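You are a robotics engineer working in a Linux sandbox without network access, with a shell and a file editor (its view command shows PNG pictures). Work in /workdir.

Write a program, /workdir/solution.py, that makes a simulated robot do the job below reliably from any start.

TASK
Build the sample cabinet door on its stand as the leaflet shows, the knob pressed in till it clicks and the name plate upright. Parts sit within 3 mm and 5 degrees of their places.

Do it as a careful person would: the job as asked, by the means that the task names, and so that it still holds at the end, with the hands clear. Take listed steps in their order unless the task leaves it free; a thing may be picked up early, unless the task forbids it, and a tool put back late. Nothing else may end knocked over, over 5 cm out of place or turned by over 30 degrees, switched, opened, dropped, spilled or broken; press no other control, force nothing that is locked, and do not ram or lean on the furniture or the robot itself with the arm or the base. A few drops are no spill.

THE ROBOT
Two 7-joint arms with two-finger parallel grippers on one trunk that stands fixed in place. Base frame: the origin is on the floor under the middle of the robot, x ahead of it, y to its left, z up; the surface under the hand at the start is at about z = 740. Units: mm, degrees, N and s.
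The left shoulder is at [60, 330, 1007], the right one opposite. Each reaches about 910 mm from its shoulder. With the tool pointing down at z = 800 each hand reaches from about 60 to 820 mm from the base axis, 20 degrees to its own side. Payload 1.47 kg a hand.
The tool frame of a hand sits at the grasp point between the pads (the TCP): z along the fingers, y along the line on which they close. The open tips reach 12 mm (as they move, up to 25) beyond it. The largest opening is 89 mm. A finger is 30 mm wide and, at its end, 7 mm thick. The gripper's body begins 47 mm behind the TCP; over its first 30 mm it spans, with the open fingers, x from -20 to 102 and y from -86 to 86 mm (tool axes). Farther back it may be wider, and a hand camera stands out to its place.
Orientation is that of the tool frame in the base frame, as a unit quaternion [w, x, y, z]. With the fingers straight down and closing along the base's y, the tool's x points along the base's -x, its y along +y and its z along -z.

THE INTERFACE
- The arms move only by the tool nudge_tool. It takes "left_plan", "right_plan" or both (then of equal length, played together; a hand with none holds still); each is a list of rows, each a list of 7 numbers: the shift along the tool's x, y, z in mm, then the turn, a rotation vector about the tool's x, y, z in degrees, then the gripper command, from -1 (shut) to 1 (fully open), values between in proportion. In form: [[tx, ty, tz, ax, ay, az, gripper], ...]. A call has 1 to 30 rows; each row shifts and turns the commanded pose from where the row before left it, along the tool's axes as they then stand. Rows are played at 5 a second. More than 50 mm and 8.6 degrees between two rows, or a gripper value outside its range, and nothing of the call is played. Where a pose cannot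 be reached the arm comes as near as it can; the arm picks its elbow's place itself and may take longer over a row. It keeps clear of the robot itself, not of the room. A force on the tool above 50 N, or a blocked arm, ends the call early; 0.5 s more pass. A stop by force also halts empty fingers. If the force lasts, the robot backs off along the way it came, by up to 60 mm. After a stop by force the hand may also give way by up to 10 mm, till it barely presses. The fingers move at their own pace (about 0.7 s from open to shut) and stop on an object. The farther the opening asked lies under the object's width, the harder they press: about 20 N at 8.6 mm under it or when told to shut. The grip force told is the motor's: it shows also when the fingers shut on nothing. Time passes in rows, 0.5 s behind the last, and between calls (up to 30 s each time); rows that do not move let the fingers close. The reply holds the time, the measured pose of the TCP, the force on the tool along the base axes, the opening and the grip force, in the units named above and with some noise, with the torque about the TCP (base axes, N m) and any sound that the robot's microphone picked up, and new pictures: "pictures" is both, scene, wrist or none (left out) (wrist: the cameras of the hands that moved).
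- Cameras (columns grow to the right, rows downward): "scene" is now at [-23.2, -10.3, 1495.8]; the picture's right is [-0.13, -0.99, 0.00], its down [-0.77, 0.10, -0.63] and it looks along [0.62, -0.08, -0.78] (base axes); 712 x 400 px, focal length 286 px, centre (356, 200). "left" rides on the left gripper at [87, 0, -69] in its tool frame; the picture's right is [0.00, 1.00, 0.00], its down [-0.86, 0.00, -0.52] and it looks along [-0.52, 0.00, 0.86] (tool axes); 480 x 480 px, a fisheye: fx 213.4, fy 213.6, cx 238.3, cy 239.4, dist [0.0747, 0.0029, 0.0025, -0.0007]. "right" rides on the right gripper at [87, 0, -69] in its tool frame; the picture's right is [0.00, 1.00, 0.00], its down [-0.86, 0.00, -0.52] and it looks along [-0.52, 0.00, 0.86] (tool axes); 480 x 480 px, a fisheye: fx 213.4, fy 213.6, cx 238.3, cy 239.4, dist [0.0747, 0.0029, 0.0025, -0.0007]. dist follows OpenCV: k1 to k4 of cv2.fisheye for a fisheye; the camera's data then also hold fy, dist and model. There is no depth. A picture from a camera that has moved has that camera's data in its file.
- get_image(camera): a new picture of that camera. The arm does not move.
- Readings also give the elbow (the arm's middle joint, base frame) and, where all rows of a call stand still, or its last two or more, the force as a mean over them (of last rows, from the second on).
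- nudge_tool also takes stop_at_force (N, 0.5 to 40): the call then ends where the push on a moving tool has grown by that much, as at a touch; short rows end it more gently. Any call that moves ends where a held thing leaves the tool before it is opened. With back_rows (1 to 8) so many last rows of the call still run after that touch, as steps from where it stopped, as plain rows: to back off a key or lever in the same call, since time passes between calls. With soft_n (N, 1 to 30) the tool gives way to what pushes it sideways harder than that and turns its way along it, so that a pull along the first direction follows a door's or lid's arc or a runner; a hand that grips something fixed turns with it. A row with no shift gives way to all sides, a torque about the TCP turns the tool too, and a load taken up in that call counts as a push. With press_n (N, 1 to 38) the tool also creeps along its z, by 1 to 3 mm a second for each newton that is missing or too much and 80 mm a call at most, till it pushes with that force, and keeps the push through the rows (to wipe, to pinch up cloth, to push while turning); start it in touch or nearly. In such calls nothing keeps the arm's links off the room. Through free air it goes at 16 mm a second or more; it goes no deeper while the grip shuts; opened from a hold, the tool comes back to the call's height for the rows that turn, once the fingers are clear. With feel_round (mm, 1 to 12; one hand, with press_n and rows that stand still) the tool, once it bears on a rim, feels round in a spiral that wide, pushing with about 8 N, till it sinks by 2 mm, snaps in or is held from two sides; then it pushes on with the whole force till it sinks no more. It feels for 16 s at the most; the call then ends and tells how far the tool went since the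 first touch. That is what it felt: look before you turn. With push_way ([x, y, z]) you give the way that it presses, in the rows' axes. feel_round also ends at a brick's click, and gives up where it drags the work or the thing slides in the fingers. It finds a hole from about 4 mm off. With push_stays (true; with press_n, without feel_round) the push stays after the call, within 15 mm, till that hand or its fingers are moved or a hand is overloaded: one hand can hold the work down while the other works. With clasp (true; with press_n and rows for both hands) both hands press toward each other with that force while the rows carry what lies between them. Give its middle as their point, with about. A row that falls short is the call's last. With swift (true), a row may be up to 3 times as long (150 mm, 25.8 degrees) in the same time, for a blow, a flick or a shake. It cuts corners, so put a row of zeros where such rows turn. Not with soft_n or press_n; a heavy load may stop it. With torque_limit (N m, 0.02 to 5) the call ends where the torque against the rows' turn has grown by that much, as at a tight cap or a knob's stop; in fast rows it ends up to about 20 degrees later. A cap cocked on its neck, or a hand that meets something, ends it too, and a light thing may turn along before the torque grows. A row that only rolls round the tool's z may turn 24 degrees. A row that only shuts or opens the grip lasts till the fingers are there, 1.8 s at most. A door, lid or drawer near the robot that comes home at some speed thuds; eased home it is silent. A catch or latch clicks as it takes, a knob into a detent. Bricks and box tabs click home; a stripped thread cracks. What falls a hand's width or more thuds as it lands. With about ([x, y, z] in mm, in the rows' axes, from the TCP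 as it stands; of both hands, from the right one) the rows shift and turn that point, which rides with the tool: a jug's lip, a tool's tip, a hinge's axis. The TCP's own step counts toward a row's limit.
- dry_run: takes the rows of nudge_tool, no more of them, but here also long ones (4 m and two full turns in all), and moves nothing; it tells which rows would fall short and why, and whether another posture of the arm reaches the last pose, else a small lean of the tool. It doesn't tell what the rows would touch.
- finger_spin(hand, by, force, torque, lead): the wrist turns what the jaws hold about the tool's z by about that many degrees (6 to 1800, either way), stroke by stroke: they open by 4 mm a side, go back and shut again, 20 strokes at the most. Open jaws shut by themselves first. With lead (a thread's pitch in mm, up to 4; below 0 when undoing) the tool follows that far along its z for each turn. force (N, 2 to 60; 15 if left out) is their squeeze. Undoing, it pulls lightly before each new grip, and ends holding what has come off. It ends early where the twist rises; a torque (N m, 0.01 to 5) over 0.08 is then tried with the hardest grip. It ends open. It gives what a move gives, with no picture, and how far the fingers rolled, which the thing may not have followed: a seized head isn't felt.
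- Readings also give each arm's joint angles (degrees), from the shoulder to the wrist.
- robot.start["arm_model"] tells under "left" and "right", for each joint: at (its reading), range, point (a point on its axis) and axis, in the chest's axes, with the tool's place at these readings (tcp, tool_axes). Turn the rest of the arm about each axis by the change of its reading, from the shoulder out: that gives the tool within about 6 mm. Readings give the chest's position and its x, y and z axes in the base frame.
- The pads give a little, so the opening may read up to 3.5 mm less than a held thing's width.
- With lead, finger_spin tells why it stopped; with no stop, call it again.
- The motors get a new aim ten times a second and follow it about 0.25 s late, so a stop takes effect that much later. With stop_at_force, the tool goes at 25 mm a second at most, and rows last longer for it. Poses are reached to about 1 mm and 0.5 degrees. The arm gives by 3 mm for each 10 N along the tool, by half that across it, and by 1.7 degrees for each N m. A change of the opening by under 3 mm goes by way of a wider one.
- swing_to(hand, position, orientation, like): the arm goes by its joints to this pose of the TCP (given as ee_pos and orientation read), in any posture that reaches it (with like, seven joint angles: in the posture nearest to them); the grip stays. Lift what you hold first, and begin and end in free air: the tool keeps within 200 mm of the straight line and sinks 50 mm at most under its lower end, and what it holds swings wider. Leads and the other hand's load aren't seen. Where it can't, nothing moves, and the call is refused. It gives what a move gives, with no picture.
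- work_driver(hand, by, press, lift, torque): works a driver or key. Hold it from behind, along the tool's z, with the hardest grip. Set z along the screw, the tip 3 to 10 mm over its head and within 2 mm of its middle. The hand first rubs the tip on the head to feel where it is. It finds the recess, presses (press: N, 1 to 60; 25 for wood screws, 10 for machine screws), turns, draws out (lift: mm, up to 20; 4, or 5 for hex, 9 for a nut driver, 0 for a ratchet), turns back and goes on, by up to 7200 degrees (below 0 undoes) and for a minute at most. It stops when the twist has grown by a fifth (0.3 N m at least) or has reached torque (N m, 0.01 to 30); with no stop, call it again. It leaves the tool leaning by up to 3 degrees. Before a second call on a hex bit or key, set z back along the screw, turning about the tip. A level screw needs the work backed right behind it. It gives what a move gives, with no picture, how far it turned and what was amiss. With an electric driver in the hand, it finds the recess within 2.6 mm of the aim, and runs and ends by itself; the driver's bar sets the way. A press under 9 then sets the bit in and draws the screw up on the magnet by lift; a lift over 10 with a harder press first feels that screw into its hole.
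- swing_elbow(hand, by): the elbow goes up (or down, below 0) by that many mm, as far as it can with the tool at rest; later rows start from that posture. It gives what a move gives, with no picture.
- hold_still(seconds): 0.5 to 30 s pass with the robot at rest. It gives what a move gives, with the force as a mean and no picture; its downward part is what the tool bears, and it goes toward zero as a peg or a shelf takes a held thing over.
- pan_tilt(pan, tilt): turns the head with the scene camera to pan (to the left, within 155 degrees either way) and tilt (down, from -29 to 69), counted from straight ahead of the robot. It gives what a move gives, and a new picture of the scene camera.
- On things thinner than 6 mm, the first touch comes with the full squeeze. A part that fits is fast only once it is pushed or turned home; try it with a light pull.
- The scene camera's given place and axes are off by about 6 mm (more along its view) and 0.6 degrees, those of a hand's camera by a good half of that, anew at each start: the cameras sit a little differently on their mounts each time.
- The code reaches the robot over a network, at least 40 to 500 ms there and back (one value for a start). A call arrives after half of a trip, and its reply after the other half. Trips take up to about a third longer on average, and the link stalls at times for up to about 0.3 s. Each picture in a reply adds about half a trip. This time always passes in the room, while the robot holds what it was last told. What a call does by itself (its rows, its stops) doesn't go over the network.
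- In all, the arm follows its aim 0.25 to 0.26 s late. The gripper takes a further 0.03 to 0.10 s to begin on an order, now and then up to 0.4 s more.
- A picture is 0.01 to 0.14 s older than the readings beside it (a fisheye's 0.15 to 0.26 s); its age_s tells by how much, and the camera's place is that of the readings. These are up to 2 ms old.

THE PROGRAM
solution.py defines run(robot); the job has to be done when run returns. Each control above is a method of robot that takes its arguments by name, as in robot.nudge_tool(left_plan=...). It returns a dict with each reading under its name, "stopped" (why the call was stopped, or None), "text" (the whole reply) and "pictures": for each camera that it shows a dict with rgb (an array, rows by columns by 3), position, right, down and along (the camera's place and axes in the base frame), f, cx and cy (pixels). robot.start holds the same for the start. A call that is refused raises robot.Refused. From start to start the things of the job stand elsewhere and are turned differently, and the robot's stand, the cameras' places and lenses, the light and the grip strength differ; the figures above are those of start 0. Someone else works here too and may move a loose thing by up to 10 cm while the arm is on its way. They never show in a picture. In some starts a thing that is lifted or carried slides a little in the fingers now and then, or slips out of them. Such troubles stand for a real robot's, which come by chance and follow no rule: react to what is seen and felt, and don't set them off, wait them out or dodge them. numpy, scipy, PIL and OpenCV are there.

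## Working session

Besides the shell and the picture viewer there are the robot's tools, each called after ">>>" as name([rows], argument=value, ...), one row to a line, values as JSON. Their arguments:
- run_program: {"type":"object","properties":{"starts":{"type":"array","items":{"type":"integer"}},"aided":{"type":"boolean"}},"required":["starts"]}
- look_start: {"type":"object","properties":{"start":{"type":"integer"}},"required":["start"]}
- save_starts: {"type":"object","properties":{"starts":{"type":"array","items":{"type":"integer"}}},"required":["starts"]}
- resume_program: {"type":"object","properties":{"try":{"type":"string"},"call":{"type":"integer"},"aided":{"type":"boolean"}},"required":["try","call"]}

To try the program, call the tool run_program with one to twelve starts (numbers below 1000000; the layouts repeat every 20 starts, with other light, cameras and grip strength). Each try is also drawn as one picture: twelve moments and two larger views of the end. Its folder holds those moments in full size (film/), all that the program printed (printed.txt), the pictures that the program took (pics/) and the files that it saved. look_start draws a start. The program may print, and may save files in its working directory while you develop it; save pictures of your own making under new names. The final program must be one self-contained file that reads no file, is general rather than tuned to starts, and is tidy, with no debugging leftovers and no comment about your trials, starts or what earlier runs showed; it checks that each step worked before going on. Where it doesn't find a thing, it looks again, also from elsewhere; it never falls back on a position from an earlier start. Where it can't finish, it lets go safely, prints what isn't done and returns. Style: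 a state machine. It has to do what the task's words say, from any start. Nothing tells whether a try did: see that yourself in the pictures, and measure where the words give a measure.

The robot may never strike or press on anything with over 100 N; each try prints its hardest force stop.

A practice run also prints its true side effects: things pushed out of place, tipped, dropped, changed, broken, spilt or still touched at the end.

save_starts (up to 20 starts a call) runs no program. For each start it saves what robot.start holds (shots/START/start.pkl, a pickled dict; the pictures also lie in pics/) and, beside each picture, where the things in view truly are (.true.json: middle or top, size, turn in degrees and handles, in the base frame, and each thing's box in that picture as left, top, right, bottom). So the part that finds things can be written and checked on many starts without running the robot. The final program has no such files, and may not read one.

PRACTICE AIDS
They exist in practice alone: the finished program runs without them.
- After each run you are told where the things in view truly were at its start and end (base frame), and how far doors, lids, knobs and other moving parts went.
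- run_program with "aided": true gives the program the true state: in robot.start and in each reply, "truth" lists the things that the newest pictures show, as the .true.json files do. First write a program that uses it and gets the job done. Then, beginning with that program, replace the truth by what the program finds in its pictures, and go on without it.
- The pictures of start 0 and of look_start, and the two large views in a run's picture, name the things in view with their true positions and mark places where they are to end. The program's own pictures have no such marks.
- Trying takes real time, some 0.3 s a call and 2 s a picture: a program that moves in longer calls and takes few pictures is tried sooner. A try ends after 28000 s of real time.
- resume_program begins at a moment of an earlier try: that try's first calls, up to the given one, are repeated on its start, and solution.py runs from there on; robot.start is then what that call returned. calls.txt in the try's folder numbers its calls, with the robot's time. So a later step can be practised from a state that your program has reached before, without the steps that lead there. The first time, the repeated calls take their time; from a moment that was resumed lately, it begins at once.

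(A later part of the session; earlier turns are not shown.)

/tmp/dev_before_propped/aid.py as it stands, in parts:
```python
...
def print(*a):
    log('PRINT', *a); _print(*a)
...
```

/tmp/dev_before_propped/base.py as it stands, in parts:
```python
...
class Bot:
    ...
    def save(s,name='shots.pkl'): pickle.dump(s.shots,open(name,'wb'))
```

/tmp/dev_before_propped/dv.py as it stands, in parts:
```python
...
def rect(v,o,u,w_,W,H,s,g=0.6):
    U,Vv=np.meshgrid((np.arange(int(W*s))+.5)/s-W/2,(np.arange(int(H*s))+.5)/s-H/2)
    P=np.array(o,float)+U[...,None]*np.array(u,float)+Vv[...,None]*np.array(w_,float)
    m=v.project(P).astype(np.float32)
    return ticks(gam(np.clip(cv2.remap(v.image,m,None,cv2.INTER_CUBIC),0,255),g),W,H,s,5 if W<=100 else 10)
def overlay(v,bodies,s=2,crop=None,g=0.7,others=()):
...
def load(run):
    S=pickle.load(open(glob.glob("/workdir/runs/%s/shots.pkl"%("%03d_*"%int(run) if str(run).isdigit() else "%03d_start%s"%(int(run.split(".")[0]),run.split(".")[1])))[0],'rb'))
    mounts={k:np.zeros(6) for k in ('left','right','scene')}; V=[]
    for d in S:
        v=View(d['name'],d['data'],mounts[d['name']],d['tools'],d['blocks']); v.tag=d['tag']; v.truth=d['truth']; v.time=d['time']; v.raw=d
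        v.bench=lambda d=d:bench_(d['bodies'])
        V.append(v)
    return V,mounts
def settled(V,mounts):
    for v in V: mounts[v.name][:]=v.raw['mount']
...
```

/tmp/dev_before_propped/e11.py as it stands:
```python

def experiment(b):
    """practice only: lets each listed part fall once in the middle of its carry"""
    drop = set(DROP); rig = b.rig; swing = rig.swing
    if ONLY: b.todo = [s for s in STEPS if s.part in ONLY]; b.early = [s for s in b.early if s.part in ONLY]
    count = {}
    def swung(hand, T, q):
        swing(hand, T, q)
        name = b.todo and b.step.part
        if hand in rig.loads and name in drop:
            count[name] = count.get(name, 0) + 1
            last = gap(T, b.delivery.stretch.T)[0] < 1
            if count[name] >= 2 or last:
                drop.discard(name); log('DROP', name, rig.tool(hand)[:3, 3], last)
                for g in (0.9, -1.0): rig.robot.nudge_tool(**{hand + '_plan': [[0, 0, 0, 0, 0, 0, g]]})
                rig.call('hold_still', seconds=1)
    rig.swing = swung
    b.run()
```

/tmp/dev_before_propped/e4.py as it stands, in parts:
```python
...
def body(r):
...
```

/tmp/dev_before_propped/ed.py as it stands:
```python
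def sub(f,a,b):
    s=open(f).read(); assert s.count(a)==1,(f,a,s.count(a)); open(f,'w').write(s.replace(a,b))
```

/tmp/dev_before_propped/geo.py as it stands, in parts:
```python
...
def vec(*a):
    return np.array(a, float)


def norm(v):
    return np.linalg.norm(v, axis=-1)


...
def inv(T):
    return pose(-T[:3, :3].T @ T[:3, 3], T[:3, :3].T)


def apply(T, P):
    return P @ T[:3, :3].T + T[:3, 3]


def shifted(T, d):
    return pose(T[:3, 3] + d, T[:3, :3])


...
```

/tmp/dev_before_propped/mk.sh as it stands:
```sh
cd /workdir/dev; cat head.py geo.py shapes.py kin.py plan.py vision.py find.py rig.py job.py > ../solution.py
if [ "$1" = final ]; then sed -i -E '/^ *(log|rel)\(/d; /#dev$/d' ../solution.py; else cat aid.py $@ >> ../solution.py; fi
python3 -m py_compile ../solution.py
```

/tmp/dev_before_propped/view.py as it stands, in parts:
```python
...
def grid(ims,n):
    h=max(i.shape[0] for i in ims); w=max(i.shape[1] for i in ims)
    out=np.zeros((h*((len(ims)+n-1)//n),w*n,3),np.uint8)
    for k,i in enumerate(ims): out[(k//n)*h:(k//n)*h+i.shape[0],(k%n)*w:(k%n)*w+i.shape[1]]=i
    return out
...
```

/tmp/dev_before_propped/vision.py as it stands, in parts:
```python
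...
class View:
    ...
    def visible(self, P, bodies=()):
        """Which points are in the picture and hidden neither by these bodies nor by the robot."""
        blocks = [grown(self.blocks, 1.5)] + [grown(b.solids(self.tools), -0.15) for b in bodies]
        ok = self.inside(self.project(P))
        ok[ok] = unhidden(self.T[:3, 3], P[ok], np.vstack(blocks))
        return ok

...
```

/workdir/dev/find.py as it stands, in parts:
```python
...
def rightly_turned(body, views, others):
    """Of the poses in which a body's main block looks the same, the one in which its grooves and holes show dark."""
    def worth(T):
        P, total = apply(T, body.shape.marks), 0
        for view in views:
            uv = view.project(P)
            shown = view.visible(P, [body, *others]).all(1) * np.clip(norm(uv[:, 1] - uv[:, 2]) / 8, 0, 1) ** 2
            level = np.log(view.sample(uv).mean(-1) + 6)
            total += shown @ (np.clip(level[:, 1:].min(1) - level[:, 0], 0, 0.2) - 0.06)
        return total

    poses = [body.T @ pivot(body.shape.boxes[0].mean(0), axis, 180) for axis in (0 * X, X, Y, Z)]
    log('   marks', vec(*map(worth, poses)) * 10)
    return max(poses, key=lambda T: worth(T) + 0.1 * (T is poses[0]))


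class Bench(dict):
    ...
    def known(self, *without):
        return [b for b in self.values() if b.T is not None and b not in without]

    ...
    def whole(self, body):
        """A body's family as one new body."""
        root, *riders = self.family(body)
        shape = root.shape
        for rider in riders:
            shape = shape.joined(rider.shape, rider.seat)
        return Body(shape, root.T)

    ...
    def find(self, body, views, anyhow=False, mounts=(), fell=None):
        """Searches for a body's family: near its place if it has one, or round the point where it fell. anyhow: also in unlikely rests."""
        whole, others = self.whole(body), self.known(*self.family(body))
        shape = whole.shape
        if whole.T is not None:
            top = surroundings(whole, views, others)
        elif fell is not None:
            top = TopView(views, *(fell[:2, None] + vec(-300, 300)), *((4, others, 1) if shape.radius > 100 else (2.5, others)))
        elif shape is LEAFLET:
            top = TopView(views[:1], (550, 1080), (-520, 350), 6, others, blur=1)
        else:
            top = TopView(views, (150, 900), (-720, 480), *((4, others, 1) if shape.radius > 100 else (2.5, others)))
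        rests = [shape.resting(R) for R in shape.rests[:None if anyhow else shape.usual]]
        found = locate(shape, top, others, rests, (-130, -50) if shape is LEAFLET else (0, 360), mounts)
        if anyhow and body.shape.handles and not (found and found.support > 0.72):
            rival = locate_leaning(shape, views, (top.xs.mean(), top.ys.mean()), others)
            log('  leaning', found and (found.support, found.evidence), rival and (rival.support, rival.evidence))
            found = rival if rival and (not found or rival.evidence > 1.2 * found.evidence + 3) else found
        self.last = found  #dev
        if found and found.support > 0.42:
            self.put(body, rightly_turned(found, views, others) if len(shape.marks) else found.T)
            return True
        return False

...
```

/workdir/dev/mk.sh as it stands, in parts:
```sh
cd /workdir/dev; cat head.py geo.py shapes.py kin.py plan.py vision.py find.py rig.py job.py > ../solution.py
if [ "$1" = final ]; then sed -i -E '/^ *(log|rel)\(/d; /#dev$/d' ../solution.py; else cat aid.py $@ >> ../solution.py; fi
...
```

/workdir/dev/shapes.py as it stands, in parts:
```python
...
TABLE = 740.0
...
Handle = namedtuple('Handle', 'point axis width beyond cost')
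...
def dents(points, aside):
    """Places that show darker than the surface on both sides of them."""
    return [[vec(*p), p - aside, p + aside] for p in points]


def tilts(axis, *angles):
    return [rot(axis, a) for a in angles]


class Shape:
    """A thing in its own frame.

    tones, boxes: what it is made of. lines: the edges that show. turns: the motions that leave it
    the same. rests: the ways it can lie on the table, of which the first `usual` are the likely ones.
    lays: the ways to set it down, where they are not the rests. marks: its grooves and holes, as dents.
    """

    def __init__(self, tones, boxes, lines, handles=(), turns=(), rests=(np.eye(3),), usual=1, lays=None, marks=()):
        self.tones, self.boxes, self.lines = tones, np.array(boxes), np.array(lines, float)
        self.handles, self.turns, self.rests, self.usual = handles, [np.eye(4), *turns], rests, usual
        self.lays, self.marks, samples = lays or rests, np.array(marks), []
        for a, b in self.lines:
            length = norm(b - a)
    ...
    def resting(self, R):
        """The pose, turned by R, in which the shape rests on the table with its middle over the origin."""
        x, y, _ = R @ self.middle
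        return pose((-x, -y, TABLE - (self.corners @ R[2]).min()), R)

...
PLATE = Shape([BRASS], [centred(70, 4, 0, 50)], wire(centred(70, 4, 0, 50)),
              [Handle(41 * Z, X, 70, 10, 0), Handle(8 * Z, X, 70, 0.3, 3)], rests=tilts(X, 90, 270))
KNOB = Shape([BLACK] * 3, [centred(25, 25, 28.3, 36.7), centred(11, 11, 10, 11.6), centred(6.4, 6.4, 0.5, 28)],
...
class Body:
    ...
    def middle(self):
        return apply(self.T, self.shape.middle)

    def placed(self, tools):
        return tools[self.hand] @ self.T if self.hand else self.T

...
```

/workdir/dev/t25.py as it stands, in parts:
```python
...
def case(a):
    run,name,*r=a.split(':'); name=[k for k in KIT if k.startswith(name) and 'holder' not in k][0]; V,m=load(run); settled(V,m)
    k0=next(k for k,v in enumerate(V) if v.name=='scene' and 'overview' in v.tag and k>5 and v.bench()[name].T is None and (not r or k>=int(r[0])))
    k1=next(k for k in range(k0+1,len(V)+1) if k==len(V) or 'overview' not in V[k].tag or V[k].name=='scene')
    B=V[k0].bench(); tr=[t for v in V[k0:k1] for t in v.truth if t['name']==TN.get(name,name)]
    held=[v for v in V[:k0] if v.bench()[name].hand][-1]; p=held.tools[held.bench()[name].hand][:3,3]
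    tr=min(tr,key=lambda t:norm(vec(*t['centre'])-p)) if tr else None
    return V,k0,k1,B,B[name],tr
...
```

```bash
cd /workdir/dev; cat kin.py vision.py; cat e11.py x5.py ed.py st.sh lf.sh t24.py
```

```text
# ---------------------------------------------------------------- hand and arm

HANDS = ('left', 'right')
WIDEST = 89.0
CAMERA = vec(87, 0, -69)
HAND_BOXES = [box(-22, 30, -53, 53, -80, -47), box(-38, 38, -56, 56, -160, -77), box(20, 108, -22, 22, -105, -47),
              box(20, 80, -12, 12, -135, -100), box(-60, -36, -22, 22, -125, -77), box(-42, 42, -42, 42, -195, -160)]


def tip_reach(opening):
    """How far the finger tips reach beyond the TCP."""
    return np.sqrt(55.0 ** 2 - (opening / 2 - 8.9) ** 2) - 30.0


def in_picture(point):
    """Whether a point in the tool frame shows in the hand camera's picture."""
    way = unit(point - CAMERA)
    return way @ (-0.52, 0, 0.86) > 0.5 and way @ (-0.86, 0, -0.52) < 0.55


def finger_boxes(opening):
    """Pads, ribs and links of both fingers, in the tool frame."""
    w, t = opening / 2, tip_reach(opening)
    one = [box(-15, 15, w, w + 7, t - 38, t), box(-9, 9, w, w + 11.5, t - 38, t - 4), box(-8, 8, w, w + 15, t - 38, t - 12),
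           box(-20, 20, w + 1, w + 23, t - 52, t - 33), box(-20, 20, w * 0.7, w + 42, -60, t - 46)]
    return one + [np.sort(b * (1, -1, 1), axis=0) for b in one]


def hand_boxes(opening):
    return finger_boxes(opening) + HAND_BOXES


class Chain:
    """One arm's joints and links. Its model is kept as it stands with all joints at zero."""

    def __init__(self, model, chest):
        self.limits = np.array(model['range'], float)
        M, points, axes = chest, [], []
        for at, point, axis in zip(model['at'], np.array(model['point']), unit(np.array(model['axis']))):
            points.append(apply(M, point))
            axes.append(M[:3, :3] @ axis)
            M = M @ pivot(point, axis, -at)
        self.points, self.axes = np.array(points), np.array(axes)
        self.tool = M @ pose(model['tcp'], np.array(model['tool_axes']).T)
        self.side = np.sign(self.points[0, 1])
        self.easy = vec(*model['at'][:6], 0)
        shoulder, elbow, wrist = self.points[[0, 3, 4]]
        self.links = {2: [shoulder + box(-60, 60, -60, 60, -60, 230), elbow + box(-90, 60, -95, 95, -70, 60)],
                      3: [elbow + box(-130, 0, -70, 70, -20, 130), wrist + box(-50, 50, -50, 50, -220, -100)],
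                      4: [wrist + box(-48, 48, -85, 85, -110, 45)],
                      5: [wrist + box(-120, 0, -48, 48, -65, 60)]}

    def forward(self, Q):
        """Tool poses and the links' solids for rows of joint angles."""
        Q = np.reshape(Q, (-1, 7))
        M, links = np.eye(4), []
        for k, (point, axis) in enumerate(zip(self.points, self.axes)):
            step = np.tile(np.eye(4), (len(Q), 1, 1))
            step[:, :3, :3] = spins(axis, Q[:, k])
            step[:, :3, 3] = point - step[:, :3, :3] @ point
            M = M @ step
            if k in self.links:
                links.append(solids(M, self.links[k]))
        return M @ self.tool, np.hstack(links)

    def postures(self, T):
        """The joint angles that reach T, found by stepping through the last joint, and their costs."""
        a, (shoulder, elbow, wrist, flange) = self.axes, self.points[[0, 3, 4, 6]]
        G = T @ inv(self.tool)
        q7 = np.arange(-168.0, 169.0, 3.0)
        R7 = spins(a[6], -q7)
        W = apply(G, turned(R7, wrist - flange) + flange)
        upper, fore = elbow - shoulder, wrist - elbow
        lu, lf, reach = norm(upper), norm(fore), norm(W - shoulder)
        ok = (reach < lu + lf - 8) & (reach > 150)
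        if not ok.any():
            return np.zeros((0, 7)), np.zeros(0)
        q7, Rw, W, reach = q7[ok], G[:3, :3] @ R7[ok], W[ok], reach[ok]
        bend = np.degrees(np.arccos((reach ** 2 - lu ** 2 - lf ** 2) / (2 * lu * lf)))
        q4 = (angle_about(a[3], fore, upper) + bend + 90) % 360 - 90
        R4 = spins(a[3], q4)
        have, want = unit(upper + turned(R4, fore)), unit(W - shoulder)
        hinge = unit(np.cross(have, want))
        Ra = spins(hinge, angle_about(hinge, have, want))
        roll, pitch = turned(Ra @ R4, a[4]), turned(Rw, a[5])
        C = (roll * want).sum(1) * (pitch * want).sum(1)
        A, B = (roll * pitch).sum(1) - C, (np.cross(want, roll) * pitch).sum(1)
        ratio = -C / (np.hypot(A, B) + 1e-9)
        found = []
        for way in (1, -1):
            Rs = spins(want, np.degrees(np.arctan2(B, A) + way * np.arccos(np.clip(ratio, -1, 1)))) @ Ra
            M = back(Rs @ R4) @ Rw
            q5, q6 = angle_about(a[4], a[5], turned(M, a[5])), angle_about(a[5], turned(back(M), a[4]), a[4])
            lean = turned(Rs, a[2])
            for flip in (1, -1):
                q2 = flip * np.degrees(np.arccos(np.clip(lean @ a[2], -1, 1)))
                R2 = spins(a[1], q2)
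                q1 = angle_about(a[0], turned(R2, a[2]), lean)
                q3 = angle_about(a[2], a[1], turned(back(spins(a[0], q1) @ R2) @ Rs, a[1]))
                rows = np.column_stack([q1, q2, q3, q4, q5, q6, q7, shoulder + turned(Rs, upper), reach])
                found.append(rows[np.abs(ratio) < 1])
        found = np.vstack(found)
        room = np.minimum(found[:, :7] - self.limits[:, 0], self.limits[:, 1] - found[:, :7])
        ok = (room.min(1) > 6) & (found[:, 9] > shoulder[2] - 60)
        q, E, reach, room = found[ok, :7], found[ok, 7:10], found[ok, 10], room[ok]
        cost = (np.maximum(0, 1 - room / 35) ** 2).sum(1) * 3
        cost += ((shoulder[2] + lu - E[:, 2]) / 150) ** 2 + (np.maximum(0, 400 - self.side * E[:, 1]) / 150) ** 2
        cost += np.minimum((np.maximum(0, q[:, 1] + 25) / 25) ** 2, 2.0)
        cost += (np.maximum(0, reach - 600) / 30) ** 2 + (q[:, 4] / 90) ** 2 + (np.abs(q[:, 2]) > 120) * 2.0
        return q, cost


# ---------------------------------------------------------------- pictures and edge fitting

def grown(blocks, by):
    return blocks + vec(0, 0, 0, 0, by)[:, None]


class View:
    """One picture, its lens, where camera and hands were, and the robot's solids that stood in its way."""

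    def __init__(self, name, data, mount, tools, blocks):
        self.name, self.mount, self.tools, self.blocks = name, mount, tools, blocks
        self.image = data['rgb'].astype(np.float32)
        self.light = 255 * (self.image / 255) ** 2.2
        self.given = pose(data['position'], np.column_stack([data['right'], data['down'], data['along']]))
        self.focal = vec(data['f'], data.get('fy', data['f']))
        self.centre = vec(data['cx'], data['cy'])
        self.dist = data.get('dist')

    @property
    def T(self):
        return self.given @ pose(self.mount[:3], rot(self.mount[3:]))

    def pixel(self, C):
        """Pixels of points given in the camera's frame."""
        if self.dist is None:
            return self.centre + self.focal * C[..., :2] / np.maximum(C[..., 2:], 1.0)
        r = np.hypot(C[..., 0], C[..., 1]) + 1e-9
        a = np.arctan2(r, C[..., 2])
        k, s = self.dist, a * a
        scale = a * (1 + s * (k[0] + s * (k[1] + s * (k[2] + s * k[3])))) / r
        return self.centre + self.focal * C[..., :2] * scale[..., None]

    def project(self, P):
        return self.pixel(apply(inv(self.T), P))

    def inside(self, uv):
        """Which pixels show the room; a hand camera has a round picture with the palm at its foot."""
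        h, w = self.image.shape[:2]
        ok = (uv > 3).all(-1) & (uv[..., 0] < w - 4) & (uv[..., 1] < h - 4)
        if self.dist is not None:
            ok &= (norm(uv - self.centre) < 258) & (uv[..., 1] < 362)
        return ok

    def sample(self, uv, image=None):
        image = self.image if image is None else image
        grid = uv.reshape(-1, uv.shape[-2], 2).astype(np.float32)
        out = cv2.remap(image, grid, None, cv2.INTER_LINEAR, borderMode=cv2.BORDER_REPLICATE)
        return out.reshape(uv.shape[:-1] + image.shape[2:])

    def visible(self, P, bodies=()):
        """Which points are in the picture and hidden neither by these bodies nor by the robot."""
        blocks = [grown(self.blocks, 1.5)] + [grown(b.solids(self.tools), -0.15) for b in bodies]
        ok = self.inside(self.project(P))
        ok[ok] = unhidden(self.T[:3, 3], P[ok], np.vstack(blocks))
        return ok

    def on_outline(self, P, ways, body):
        """Which points of a body's edges have the background on one side of them."""
        eye, blocks = self.T[:3, 3], body.solids(self.tools)
        aside = 1.3 * unit(np.cross(P - eye, ways))
        return unhidden(eye, 2 * (P + aside) - eye, blocks) | unhidden(eye, 2 * (P - aside) - eye, blocks)


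class Track:
    """The edges found in one view near those of one body."""

    KEPT = 3

    def __init__(self, view, body, others, reach):
        self.view, self.body = view, body
        shape, T = body.shape, body.placed(view.tools)
        P = apply(T, shape.points)
        uv = view.project(P)
        way = view.project(P + shape.ways @ T[:3, :3].T) - uv
        size = norm(way)
        ok = view.visible(P, [body] + [b for b in others if b is not body]) & (size > 0.12)
        dark = shape.tones[0] == BLACK
        if dark:
            ok &= view.on_outline(P, shape.ways @ T[:3, :3].T, body)
        self.points, uv, way = shape.points[ok], uv[ok], unit(way[ok])
        self.weight = np.minimum(size[ok] * shape.spacing[ok] / 3, 1.0)
        self.normal = np.column_stack([-way[:, 1], way[:, 0]])
        if not ok.any():
            return
        self.zoom = view.focal[0] / norm(P[ok] - view.T[:3, 3]).mean()
        steps = np.arange(-reach - 1.5, reach + 1.51, 0.5)
        line = uv[:, None] + steps[:, None] * self.normal[:, None]
        profile = np.mean([view.sample(line + s * way[:, None], view.light) for s in (-1.5, -0.5, 0.5, 1.5)], axis=0)
        slope = norm(profile[:, 3:] - profile[:, :-3])
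        level = norm(profile[:, 3:] + profile[:, :-3]) / 2
        steps = (steps[3:] + steps[:-3]) / 2
        a, b, c = slope[:, :-2], slope[:, 1:-1], slope[:, 2:]
        contrast = np.where((b > a) & (b >= c), 0.45 * b / (level[:, 1:-1] + (0.6 if dark else 10)), 0)
        place = steps[1:-1] + 0.25 * (a - c) / np.minimum(a - 2 * b + c, -1e-6)
        best = np.argsort(-contrast, axis=1)[:, :self.KEPT]
        contrast = np.take_along_axis(contrast, best, 1)
        self.strength = np.clip((contrast - 0.025) / 0.1, 0, 1) * np.sqrt(contrast / (contrast[:, :1] + 1e-6))
        self.found = np.take_along_axis(place, best, 1) + (uv * self.normal).sum(1)[:, None]

    def linearise(self, scale):
        """Misses (px), weights, and their slopes by the body's and the camera's six motions."""
        view = self.view
        M = inv(view.T) @ self.body.placed(view.tools)
        C = apply(M, self.points)
        at = (view.pixel(C) * self.normal).sum(1)
        slope = np.column_stack([((view.pixel(C + 0.1 * e) * self.normal).sum(1) - at) * 10 for e in (X, Y, Z)])
        misses = self.found - at[:, None]
        weights = self.strength / (1 + (misses / scale) ** 2) ** 2
        pick = weights.argmax(1)[:, None]
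        own = slope @ M[:3, :3]
        by_body = np.hstack([own, np.radians(np.cross(self.points, own))])
        by_camera = -np.hstack([slope, np.radians(np.cross(C, slope))])
        miss, weight = np.take_along_axis(misses, pick, 1)[:, 0], np.take_along_axis(weights, pick, 1)[:, 0]
        return miss, weight * self.weight, by_body, by_camera


def fit(jobs, others=(), reaches=(6, 3, 2), mounts=()):
    """Moves bodies (and camera mounts) till their edges lie on those in the pictures.

    jobs: (body, views, motions); the columns of motions are the likely moves of the body in its own frame.
    """
    mount_moves = np.diag([3.0, 3.0, 4.0, 0.4, 0.4, 0.4])
    edges = np.cumsum([0] + [m.shape[1] for _, _, m in jobs] + [6] * len(mounts))
    spans = [slice(a, b) for a, b in zip(edges, edges[1:])]
    total = np.concatenate([np.zeros(edges[len(jobs)])] + [mount / np.diag(mount_moves) for mount in mounts])
    others = list(others) + [b for b, _, _ in jobs if b not in others]
    for reach in reaches:
        tracks = [(k, Track(v, b, others, reach)) for k, (b, views, _) in enumerate(jobs) for v in views]
        tracks = [(k, t) for k, t in tracks if len(t.points)]
        for scale in (reach * 0.7, reach * 0.5, reach * 0.4, reach * 0.4):
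            H, g = np.eye(len(total)), -total
            for k, track in tracks:
                miss, weight, by_body, by_camera = track.linearise(scale)
                J = np.zeros((len(miss), len(total)))
                J[:, spans[k]] = by_body @ jobs[k][2]
                for mount, span in zip(mounts, spans[len(jobs):]):
                    if mount is track.view.mount:
                        J[:, span] = by_camera @ mount_moves
                weight = weight / scale ** 2
                H, g = H + J.T @ (J * weight[:, None]), g + J.T @ (weight * miss)
            step = np.linalg.solve(H, g)
            total = total + step
            for (body, _, motions), span in zip(jobs, spans):
                move = motions @ step[span]
                body.T = body.T @ pose(move[:3], rot(move[3:]))
            for mount, span in zip(mounts, spans[len(jobs):]):
                mount += mount_moves @ step[span]
    for k, (body, _, _) in enumerate(jobs):
        mine = [t for n, t in tracks if n == k]
        body.seen = sum(t.weight.sum() for t in mine)
        body.found = sum(t.linearise(max(1.5, 1.1 * t.zoom))[1].sum() for t in mine)


def moves(T, shift, turn, centre=None):
    """Likely motions of a body at T: mm along and degrees about the axes of the frame that T is given in."""
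    R, arm = T[:3, :3].T, np.zeros(3) if centre is None else T[:3, 3] - centre
    columns = [np.r_[R @ e, 0, 0, 0] * s for e, s in zip((X, Y, Z), shift) if s]
    columns += [np.r_[R @ np.radians(np.cross(e, arm)), R @ e] * a for e, a in zip((X, Y, Z), turn) if a]
    return np.column_stack(columns)


def table_moves(body, shift=10.0, turn=6.0):
    """Likely motions of a body that rests on something level."""
    return moves(body.T, (shift, shift, 0), (0, 0, turn), body.middle)



def experiment(b):
    """practice only: lets each listed part fall once, in its lift or early on its carry"""
    rig = b.rig; swing, lift = rig.swing, b.lift
    seed = int(abs(rig.now['right_ee_pos'][0] * 10 + rig.now['pictures']['scene']['rgb'].sum())); rnd = np.random.default_rng(seed + SEED)
    drop = {name: rnd.uniform(LOW, 200) for name in DROP}
    if ONLY: b.todo = [s for s in STEPS if s.part in ONLY]; b.early = [s for s in b.early if s.part in ONLY]
    def fall(hand):
        log('DROP', b.step.part, rig.tool(hand)[:3, 3], drop.pop(b.step.part))
        for g in (min(1, 2 * (rig.opening(hand) + 12) / WIDEST - 1), -1.0): rig.robot.nudge_tool(**{hand + '_plan': [[0, 0, 0, 0, 0, 0, g]] * 2})
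        rig.call('hold_still', seconds=1)
    def lifted():
        if drop.get(b.step.part, 1) < 0:
            b.retreat = shifted(rig.aims[b.hand], LIFT * Z); rig.shift(b.hand, rnd.uniform(15, 45) * Z, 5); fall(b.hand)
        return lift()
    def swung(hand, T, q):
        name = b.todo and b.step.part
        if hand in rig.loads and name in drop:
            d = gap(T, rig.tool(hand))[0]
            if d > drop[name] or gap(T, b.delivery.stretch.T)[0] < 1:
                q = rig.joints(hand) + min(0.8, drop[name] / d) * (q - rig.joints(hand)); swing(hand, rig.chains[hand].forward(q)[0][0], q); fall(hand)
            drop[name] -= d
        swing(hand, T, q)
    rig.swing, b.lift = swung, lifted
    b.run()
DROP = ONLY = ('name plate',); SEED = 0; LOW = -60
def sub(f,a,b):
    s=open(f).read(); assert s.count(a)==1,(f,a,s.count(a)); open(f,'w').write(s.replace(a,b))
for d in /workdir/runs/$1_*; do echo -n "$(basename $d): "; awk '/^==/{if(p)printf "%s:%d%s ",p,n,s; p=$2; n=0; s=""} /aligned/{n++} /SLID/{s=s"s"} /PRINT/&&!/built/{s=s"!"} END{printf "%s:%d%s\n",p,n,s}' $d/log.txt; done
# lf.sh RUNDIR from [to] [max]: compact log
sh /workdir/dev/lg.sh $1 "$2" "$3" 60000 | sed 's/pool \[[^|]*|//g; s/ blobs [^|]*|//g; s/np.float64//g; s/\(\.[0-9][0-9]\)[0-9]*/\1/g; s/survey \[[^|]*|/survey|/g; s/aligned[^|]*| entered[^|]*|/p/g; s/ free [^|]*|//g; s/\(#[0-9]*\)\(|#[0-9]*\)*|\(#[0-9]*\)/\1-\3/g; s/ ! swing_to[^|]*|/ !swing|/g' | cut -c1-${4:-4000}
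# plans for parts that have fallen into awkward rests
from t2 import *
cases={'rail':('lower rail',rot(X,90)),'urail':('upper rail',rot(X,90)),'crown':('crown',rot(X,180)),'plate':('name plate',rot(X,90)),'stile':('drilled stile',rot(X,90)),'stile2':('drilled stile',rot(Y,90)),'flip':('upper rail',np.eye(3))}
s=int(sys.argv[1])
for c in sys.argv[2:]:
  for yaw in (20,110,200):
    B,P=world(s); S=B['stand'].T; name,R=cases[c]; k=[st.part for st in STEPS].index(name); st=STEPS[k]; b=B[name]
    for d in STEPS[:k]: B[d.part].T=S@d.seat
    for d in STEPS[k+1:]:
        if d.part not in PACKED: B[d.part].T=None
    b.T=flat_pose(330,-100,0,yaw)@b.shape.resting(R); t=time.time()
    goals=[Goal(S@st.seat@u,S[:3,:3]@st.way,st.travel,st.slide,0) for u in b.shape.turns]
    p=P.direct(b,goals); o='direct '+(desc(b,p) if p else 'NONE')
    if not p or p.cost>AWKWARD:
        q=P.by_table(b,goals,[vec(330,-100),vec(330,100)],[]); o+=' | table '+(desc(b,q)+' up%s'%q.delivery.goal.T[2,:3].round(1) if q else 'NONE')+' %.0fs'%(time.time()-t)
        h=P.by_hand(b,goals,[]); o+=' | hand '+(desc(b,h)+' -> '+desc(Body(b.shape,h.delivery.goal.T),h.relay)+' at %s'%h.delivery.goal.T[:3,3].round() if h else 'NONE')
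    print(s,c,yaw,o,'%.0fs'%(time.time()-t),flush=True)
```

```bash
cd /workdir/runs; grep -H "leaning" 03[3-6]*/log.txt | sed 's/np.float64//g; s/\(\.[0-9][0-9]\)[0-9]*/\1/g' | cut -c1-160; cat /workdir/dev/t25.py /workdir/dev/t2.py; ls -d 036*
```

```text
033_start2/log.txt:  leaning None ((0.76), (287.89))
033_start2/log.txt:  leaning ((0.57), (177.45)) ((0.76), (374.61))
033_start3/log.txt:  leaning None ((0.78), (264.60))
034_start2/log.txt:  leaning ((0.71), (35.28)) ((0.82), (47.94))
034_start2/log.txt:  leaning ((0.55), (24.00)) ((0.73), (150.93))
034_start3/log.txt:  leaning None ((0.81), (201.00))
034_start5/log.txt:  leaning ((0.70), (34.86)) ((0.74), (39.79))
034_start5/log.txt:  leaning None ((0.81), (213.85))
036_start11/log.txt:  leaning ((0.14), (0.15)) ((0.79), (126.10))
036_start2/log.txt:  leaning ((0.66), (36.33)) ((0.80), (113.83))
# t25.py RUN:name[:k0] ... : blob search only, in the first survey after a drop
from dv import *
TN={'lower rail':'door rail','upper rail':'door rail','panel':'door panel','crown':'crown moulding','knob':'square knob'}
def case(a):
    run,name,*r=a.split(':'); name=[k for k in KIT if k.startswith(name) and 'holder' not in k][0]; V,m=load(run); settled(V,m)
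    k0=next(k for k,v in enumerate(V) if v.name=='scene' and 'overview' in v.tag and k>5 and v.bench()[name].T is None and (not r or k>=int(r[0])))
    k1=next(k for k in range(k0+1,len(V)+1) if k==len(V) or 'overview' not in V[k].tag or V[k].name=='scene')
    B=V[k0].bench(); tr=[t for v in V[k0:k1] for t in v.truth if t['name']==TN.get(name,name)]
    held=[v for v in V[:k0] if v.bench()[name].hand][-1]; p=held.tools[held.bench()[name].hand][:3,3]
    tr=min(tr,key=lambda t:norm(vec(*t['centre'])-p)) if tr else None
    return V,k0,k1,B,B[name],tr
if __name__=='__main__':
  ims=[]
  for a in sys.argv[1:]:
    V,k0,k1,B,b,tr=case(a); views=V[k0:k1]; t=time.time(); near=vec(*tr['centre'])+(60,-50,0)
    if os.environ.get('FULL'):
        f=locate_leaning(b.shape,views,near,B.known(b))
        print(a,'truth',tr['centre'],tr['tilt'],'found',f.middle.round(),'%.2f %.0f'%(f.support,f.evidence),'%.0fs'%(time.time()-t),flush=True)
        for v in sorted(views,key=lambda v:norm(v.T[:3,3]-f.middle)+2*norm(v.project(f.middle)-v.centre*(1,.8)))[:2]: ims.append(overlay(v,[f],2,330,0.7,B.known(b)))
    else:
        size=np.sort(np.ptp(b.shape.boxes[0],axis=0))[::-1]
        h=blobs(size,b.shape.tones[0],views,near,B.known(b),np.random.default_rng(0))
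        print(a,'truth',tr['centre'],tr['tilt'],[(round(w,2),round(norm(T[:3,3]-tr['centre']))) for w,T in h[:5]],'%.0fs'%(time.time()-t),flush=True)
  if ims: save(os.environ.get('OUT','/workdir/v.png'),grid(ims,4))
from dv import *
from lay import things
def world(s):
    d=pickle.load(open(f'/workdir/shots/{s}/start.pkl','rb'))
    chest=pose(d['chest position'],np.array(d['chest axes']).T); chains={h:Chain(d['arm_model'][h],chest) for h in HANDS}
    tb=true_bodies(things(s)); B=Bench()
    if 'stand' not in tb: return None
    for k,b in tb.items(): B[k].T=b.T
    S=B['stand'].T
    if B['leaflet'].T is None: B['leaflet'].T=flat_pose(max(760,S[0,3]+200),S[1,3]-50,740,-90)@pose((0,-80,0),rot(X,-27))
    P=Planner(chains,B); P.unknown=[]
    return B,P
def lean(T): return round(np.degrees(np.arccos(-T[2,2]*.99999)))
def desc(b,p):
    g=p.grasp; return '%s%d/%d %.1f l%d/%d%s'%(g.hand[0],g.width,p.pick.opening,p.cost,lean(b.T@g.G),lean(p.delivery.goal.T@g.G),' s%d'%p.delivery.short if p.delivery.short else '')
if __name__=='__main__':
  only=os.environ.get('ONLY','knob,name').split(',')
  for s in map(int,sys.argv[1:]):
    w=world(s)
    if not w: print(s,'no stand'); continue
    B,P=w; S=B['stand'].T; out=[]; spots=[vec(330,150),vec(300,-250)]
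    G=lambda st:[Goal(S@st.seat@u,S[:3,:3]@st.way,st.travel,st.slide,0) for u in B[st.part].shape.turns]
    b=B['knob']
    if b.T is not None and 'knob' in only:
        keep={st.part:B[st.part].T for st in STEPS[:6]}
        for st in STEPS[:6]: B[st.part].T=S@st.seat
        p=P.direct(b,G(STEPS[6]),patience=20)
        for k,T in keep.items(): B[k].T=T
        if not p or p.cost>=AWKWARD:
            q=P.by_table(b,G(STEPS[6]),spots,[])
            out.append('EARLY(%s) %s'%(p and round(p.cost,1),desc(b,q) if q else 'NONE'))
            if q: b.T=q.delivery.goal.T
    spots+=[B[k].middle[:2] for k in ('crown','lower rail','upper rail') if B[k].T is not None]
    for st in STEPS:
        b=B[st.part]; t=time.time()
        if b.T is None or not any(o in st.part for o in only): b.T=S@st.seat; continue
        goals=G(st); o=st.part[:5]
        for n in range(3):
            p=P.direct(b,goals)
            if p and p.cost<=AWKWARD: break
            q=P.by_table(b,goals,spots,[])
            if not q or (p and p.cost<q.cost): break
            o+=' via[%s up%.1f]'%(desc(b,q),q.delivery.goal.T[2,2]); b.T=q.delivery.goal.T
        out.append(o+' '+(desc(b,p) if p else 'NONE')+('(%.0fs)'%(time.time()-t) if time.time()-t>8 else ''))
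        b.T=S@st.seat
    print(s,' | '.join(out),flush=True)
036_start11
036_start2
036_start3
036_start5
```

```bash
cd /workdir/dev; cp find.py old/find_036.py; python3 - <<'E'
from ed import sub
sub('find.py','''        rests = [shape.resting(R) for R in shape.rests[:None if anyhow else shape.usual]]
''','''        height = 0 if whole.T is None else apply(whole.T, shape.corners)[:, 2].min() - TABLE
        rests = [shifted(shape.resting(R), (height > 8) * height * Z) for R in shape.rests[:None if anyhow else shape.usual]]
''')
sub('find.py','''        if anyhow and body.shape.handles and not (found and found.support > 0.72):
''','''        plain = found and found.support > 0.72 and found.evidence > 30
        if anyhow and whole.T is None and body.shape.handles and not plain:
''')
sub('find.py','''            found = rival if rival and (not found or rival.evidence > 1.2 * found.evidence + 3) else found''','''            found = rival if not found or rival.evidence > 1.2 * found.evidence + 3 else found''')
E
export OMP_NUM_THREADS=1; time timeout 550 python3 t24.py 2 plate; cat dv.py
```

```text
2 plate 20 direct NONE | table NONE 2s | hand r70/86 22.5 l0/55 -> l70/84 22.5 l55/20 at [ 420.  -14. 1100.] 28s
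2 plate 110 direct NONE | table NONE 2s | hand r70/86 22.5 l0/55 -> l70/84 22.5 l55/20 at [ 420.  -14. 1100.] 29s
2 plate 200 direct NONE | table NONE 2s | hand r70/86 22.5 l0/55 -> l70/84 22.5 l55/20 at [ 420.  -14. 1100.] 28s
import sys,glob,pickle,os,time
sys.path.insert(0,'/workdir/dev')
for _f in [f for f in ('head','geo','shapes','kin','plan','vision','find','rig','job') if os.path.exists('/workdir/dev/%s.py'%f)]:
    exec(compile(open('/workdir/dev/%s.py'%_f).read(),_f+'.py','exec'))
exec(open('/workdir/dev/truth.py').read())
def log(*a): print(*[np.round(x, 1 if isinstance(x, np.ndarray) else 2) if isinstance(x, (np.ndarray, float)) else x for x in a])
from view import save,grid,ticks,gam
np.set_printoptions(precision=2,suppress=True,linewidth=160)
def qR(q): return Rotation.from_quat([*q[1:],q[0]]).as_matrix()
def rect(v,o,u,w_,W,H,s,g=0.6):
    U,Vv=np.meshgrid((np.arange(int(W*s))+.5)/s-W/2,(np.arange(int(H*s))+.5)/s-H/2)
    P=np.array(o,float)+U[...,None]*np.array(u,float)+Vv[...,None]*np.array(w_,float)
    m=v.project(P).astype(np.float32)
    return ticks(gam(np.clip(cv2.remap(v.image,m,None,cv2.INTER_CUBIC),0,255),g),W,H,s,5 if W<=100 else 10)
def overlay(v,bodies,s=2,crop=None,g=0.7,others=()):
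    im=gam(np.clip(cv2.resize(v.image,None,fx=s,fy=s,interpolation=cv2.INTER_CUBIC),0,255),g); allp=[]
    for b in bodies:
        P=apply(b.placed(v.tools),b.shape.points); ok=v.visible(P,list(bodies)+list(others))
        uv=(v.project(P[ok])+0.5)*s-0.5; allp.append(uv)
        for p in uv: cv2.circle(im,(int(round(p[0]*16)),int(round(p[1]*16))),12,(255,0,0),-1,cv2.LINE_AA,4)
    if crop:
        c=np.vstack(allp).mean(0).astype(int) if len(np.vstack(allp)) else np.array(im.shape[1::-1])//2
        x0=int(np.clip(c[0]-crop//2,0,im.shape[1]-crop)); y0=int(np.clip(c[1]-crop//2,0,im.shape[0]-crop)); im=im[y0:y0+crop,x0:x0+crop]
    return im
def load(run):
    S=pickle.load(open(glob.glob("/workdir/runs/%s/shots.pkl"%("%03d_*"%int(run) if str(run).isdigit() else "%03d_start%s"%(int(run.split(".")[0]),run.split(".")[1])))[0],'rb'))
    mounts={k:np.zeros(6) for k in ('left','right','scene')}; V=[]
    for d in S:
        v=View(d['name'],d['data'],mounts[d['name']],d['tools'],d['blocks']); v.tag=d['tag']; v.truth=d['truth']; v.time=d['time']; v.raw=d
        v.bench=lambda d=d:bench_(d['bodies'])
        V.append(v)
    return V,mounts
def settled(V,mounts):
    for v in V: mounts[v.name][:]=v.raw['mount']
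def bench_(d):
    B=Bench()
    for k,(T,hand,base,seat) in d.items():
        if k in B: B[k].T,B[k].hand,B[k].base,B[k].seat=T,hand,base and B[base],seat
    return B
def truth_of(V):
    T={}
    for v in V:
        for t in v.truth: T[t['name'],t['tilt']>90 and 'rail' in t['name']]=t
    return true_bodies(T.values())
def err(b,t):
    if b.T is None: return 'NONE'
    return '%.1f/%.0f'%(norm(b.middle-t.middle),min(gap(b.T@u,t.T)[1] for u in b.shape.turns))
real	1m26.082s
user	1m25.072s
sys	0m0.753s
```

```bash
cd /workdir/dev; cat > t29.py <<'E'
# best views of the plate's back and front
from dv import *
best={1:[],-1:[]}
for run in ('30.58','30.59','30.51','30.55','30.52','30.45','30.40','30.54','26.27','26.29'):
    V,m=load(run); settled(V,m)
    for k,v in enumerate(V):
        B=v.bench(); b=B['name plate']
        if b.T is None or v.name=='scene': continue
        T=b.placed(v.tools); e=apply(inv(T),v.T[:3,3])-(0,0,35); s=int(np.sign(e[1]))
        P=apply(T,np.array([(x,2.3*s,z) for x in (-25,0,25) for z in (28,42)]))
        if v.visible(P,B.known()).all(): best[s].append((abs(e[1])/norm(e)**2,run,k,rect(v,apply(T,vec(0,2*s,25)),-s*T[:3,0],-T[:3,2],80,60,4)))
ims=[]
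for s in (-1,1):
    L=sorted(best[s],key=lambda t:-t[0]); seen=set()
    for w,run,k,im in L:
        if run not in seen and len(seen)<4: seen.add(run); ims.append(im); print(s,run,k,round(1/w))
save('/workdir/v.png',grid(ims,4))
E
time python3 t29.py
```

```text
-1 30.59 85 126
-1 30.58 91 126
-1 26.27 101 132
-1 30.54 90 133
1 30.59 43 516
1 30.58 43 521
1 26.27 55 524
1 30.40 47 532
real	0m16.536s
user	0m11.338s
sys	0m3.406s
```

View /workdir/v.png

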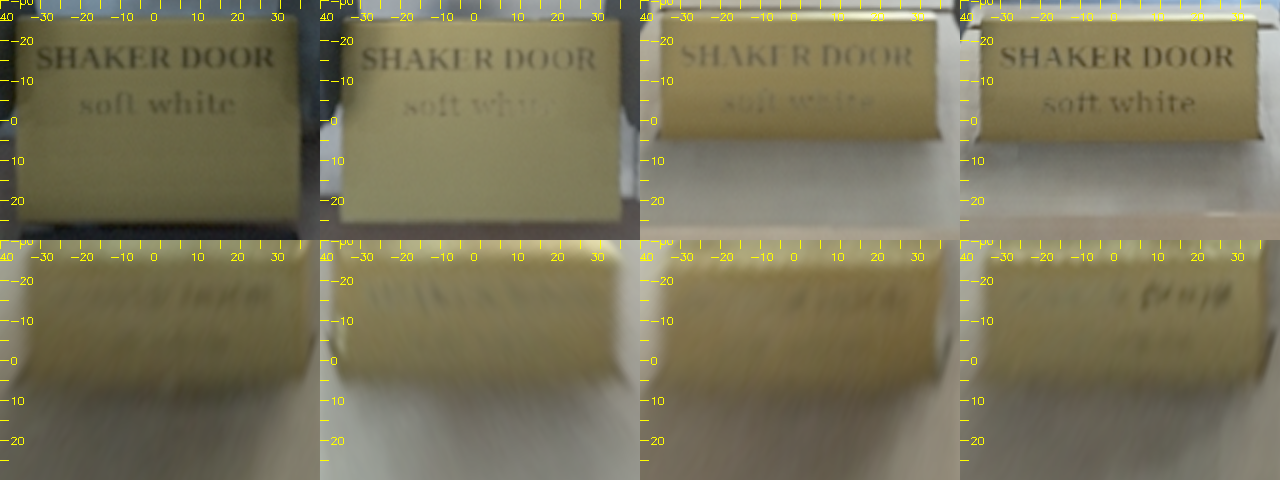

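```bash
cd /workdir/dev; python3 - <<'E'
from ed import sub
sub('shapes.py','''Handle(8 * Z, X, 70, 0.3, 3)], rests=tilts(X, 90, 270))''','''Handle(8 * Z, X, 70, 0.3, 3)], rests=tilts(X, 90),
              marks=dents([(x, y, 40.5) for x in range(-27, 28, 3) for y in (-2, 2)], 6 * Z))''')
sub('shapes.py',"marks: its grooves and holes, as dents.","marks: its grooves, holes or lettering, as dents.")
sub('find.py',"the one in which its grooves and holes show dark","the one in which its marks show dark")
E
cat > t30.py <<'E'
# find a dropped plate again in the recorded surveys
from t25 import *
for a in sys.argv[1:]:
    V,k0,k1,B,b,tr=case(a); views=V[k0:k1]; t=time.time()
    held=[v for v in V[:k0] if v.bench()['name plate'].hand][-1]; p=held.tools[held.bench()['name plate'].hand][:3,3]
    ok=B.find(b,views,True,fell=p)
    print(a,ok,'truth',tr and (tr['centre'],tr['tilt'],tr.get('turn')),'found',b.T is not None and (b.middle.round(),b.T[:3,2].round(2),b.T[:3,1].round(2)),'%.0fs'%(time.time()-t),flush=True)
E
export OMP_NUM_THREADS=1; (python3 t30.py 36.2:name 36.3:name > a.txt 2>&1 &  python3 t30.py 36.5:name 36.11:name > b.txt 2>&1; wait); cat a.txt b.txt | sed 's/np.float64//g; s/\(\.[0-9][0-9]\)[0-9]*/\1/g' | grep -v blobs
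```

```text
   pool [60, 60, 60, 60, 59, 59]
  leaning ((0.66), (35.91)) ((0.80), (113.94))
   marks [-32.7  24.2  24.2 -32.7]
36.2:name True truth ([487.0, -241.0, 770.0], 90, None) found (array([ 487., -240.,  770.]), array([ 1.  ,  0.09, -0.01]), array([ 0.01, -0.01,  1.  ])) 56s
   marks [0. 0. 0. 0.]
36.3:name True truth ([470.0, -172.0, 774.0], 90, None) found (array([ 714., -309.,  742.]), array([-0.99,  0.14,  0.  ]), array([ 0., -0.,  1.])) 3s
   marks [0. 0. 0. 0.]
36.5:name True truth ([532.0, -394.0, 770.0], 90, None) found (array([ 704., -285.,  742.]), array([-1.  ,  0.08,  0.  ]), array([ 0., -0.,  1.])) 4s
   pool [69, 69, 69, 69, 69, 69]
  leaning ((0.68), (39.22)) ((0.79), (125.07))
   marks [-28.1  36.4  36.4 -28.1]
36.11:name True truth ([520.0, -322.0, 773.0], 90, None) found (array([ 520., -321.,  774.]), array([ 1.  , -0.08, -0.05]), array([ 0.04, -0.08,  1.  ])) 54s
```

```bash
cd /workdir/dev; cat > t31.py <<'E'
from t25 import *
ims=[]
for a in sys.argv[1:]:
    V,k0,k1,B,b,tr=case(a); views=V[k0:k1]
    held=[v for v in V[:k0] if v.bench()['name plate'].hand][-1]; p=held.tools[held.bench()['name plate'].hand][:3,3]
    ok=B.find(b,views,False,fell=p); print(B.last.support,B.last.evidence,B.last.seen,B['leaflet'].T)
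    for v in sorted(views,key=lambda v:norm(v.T[:3,3]-b.middle))[:2]: ims.append(overlay(v,[b],2,330,0.7,B.known(b)))
save('/workdir/v.png',grid(ims,4))
E
python3 t31.py 36.3:name 36.5:name
```

```text
   marks [0. 0. 0. 0.]
0.7698951989915868 50.87811228101062 133.3845965493314 [[  -0.11    0.89    0.45  708.17]
 [  -0.99   -0.1    -0.05 -129.54]
 [   0.     -0.45    0.89  745.45]
 [   0.      0.      0.      1.  ]]
   marks [0. 0. 0. 0.]
0.7369377383355786 44.014949853960815 126.25796857139278 [[  -0.04    0.89    0.45  696.97]
 [  -1.     -0.04   -0.02 -114.56]
 [  -0.     -0.45    0.89  745.45]
 [   0.      0.      0.      1.  ]]
```

View /workdir/v.png

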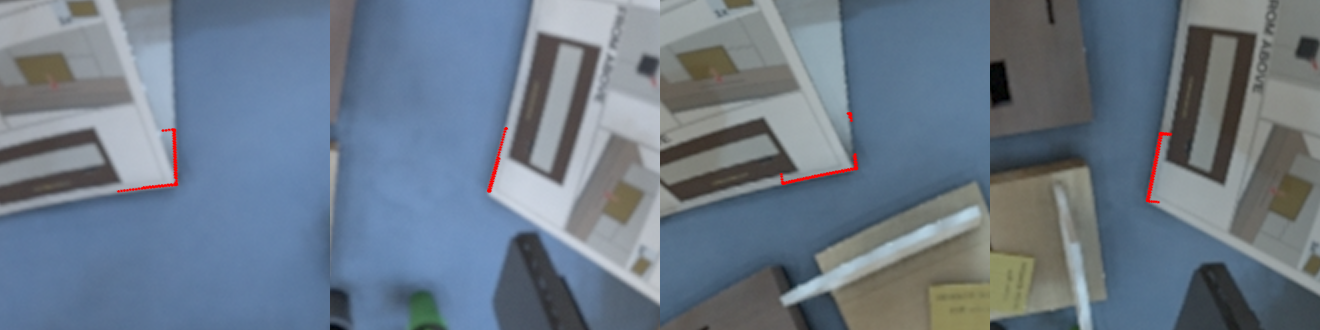

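```bash
cd /workdir/dev; python3 - <<'E'
from ed import sub
sub('find.py','''        plain = found and found.support > 0.72 and found.evidence > 30
        if anyhow and whole.T is None and body.shape.handles and not plain:
''','''        if anyhow and whole.T is None and body.shape.handles:
''')
E
export OMP_NUM_THREADS=1; (python3 t30.py 36.3:name > a.txt 2>&1 &  python3 t30.py 36.5:name > b.txt 2>&1; wait); cat a.txt b.txt | sed 's/np.float64//g; s/\(\.[0-9][0-9]\)[0-9]*/\1/g' | grep -v blobs
echo "DROP = ('name plate',); ONLY = (); SEED = 0; LOW = -60" > x5.py; sh mk.sh e11.py x5.py
```

```text
   pool [89, 89, 89, 89, 81, 81]
  leaning ((0.76), (50.87)) ((0.85), (154.62))
   marks [-35.7  44.8  44.8 -35.7]
36.3:name True truth ([470.0, -172.0, 774.0], 90, None) found (array([ 470., -172.,  774.]), array([ 0.98, -0.18,  0.  ]), array([ 0., -0., -1.])) 64s
   pool [65, 64, 63, 63, 63, 63]
  leaning ((0.73), (44.01)) ((0.78), (114.58))
   marks [ 51.7 -30.8 -30.8  51.7]
36.5:name True truth ([532.0, -394.0, 770.0], 90, None) found (array([ 532., -396.,  770.]), array([ 0.99, -0.14, -0.02]), array([-0.02,  0.01, -1.  ])) 70s
```

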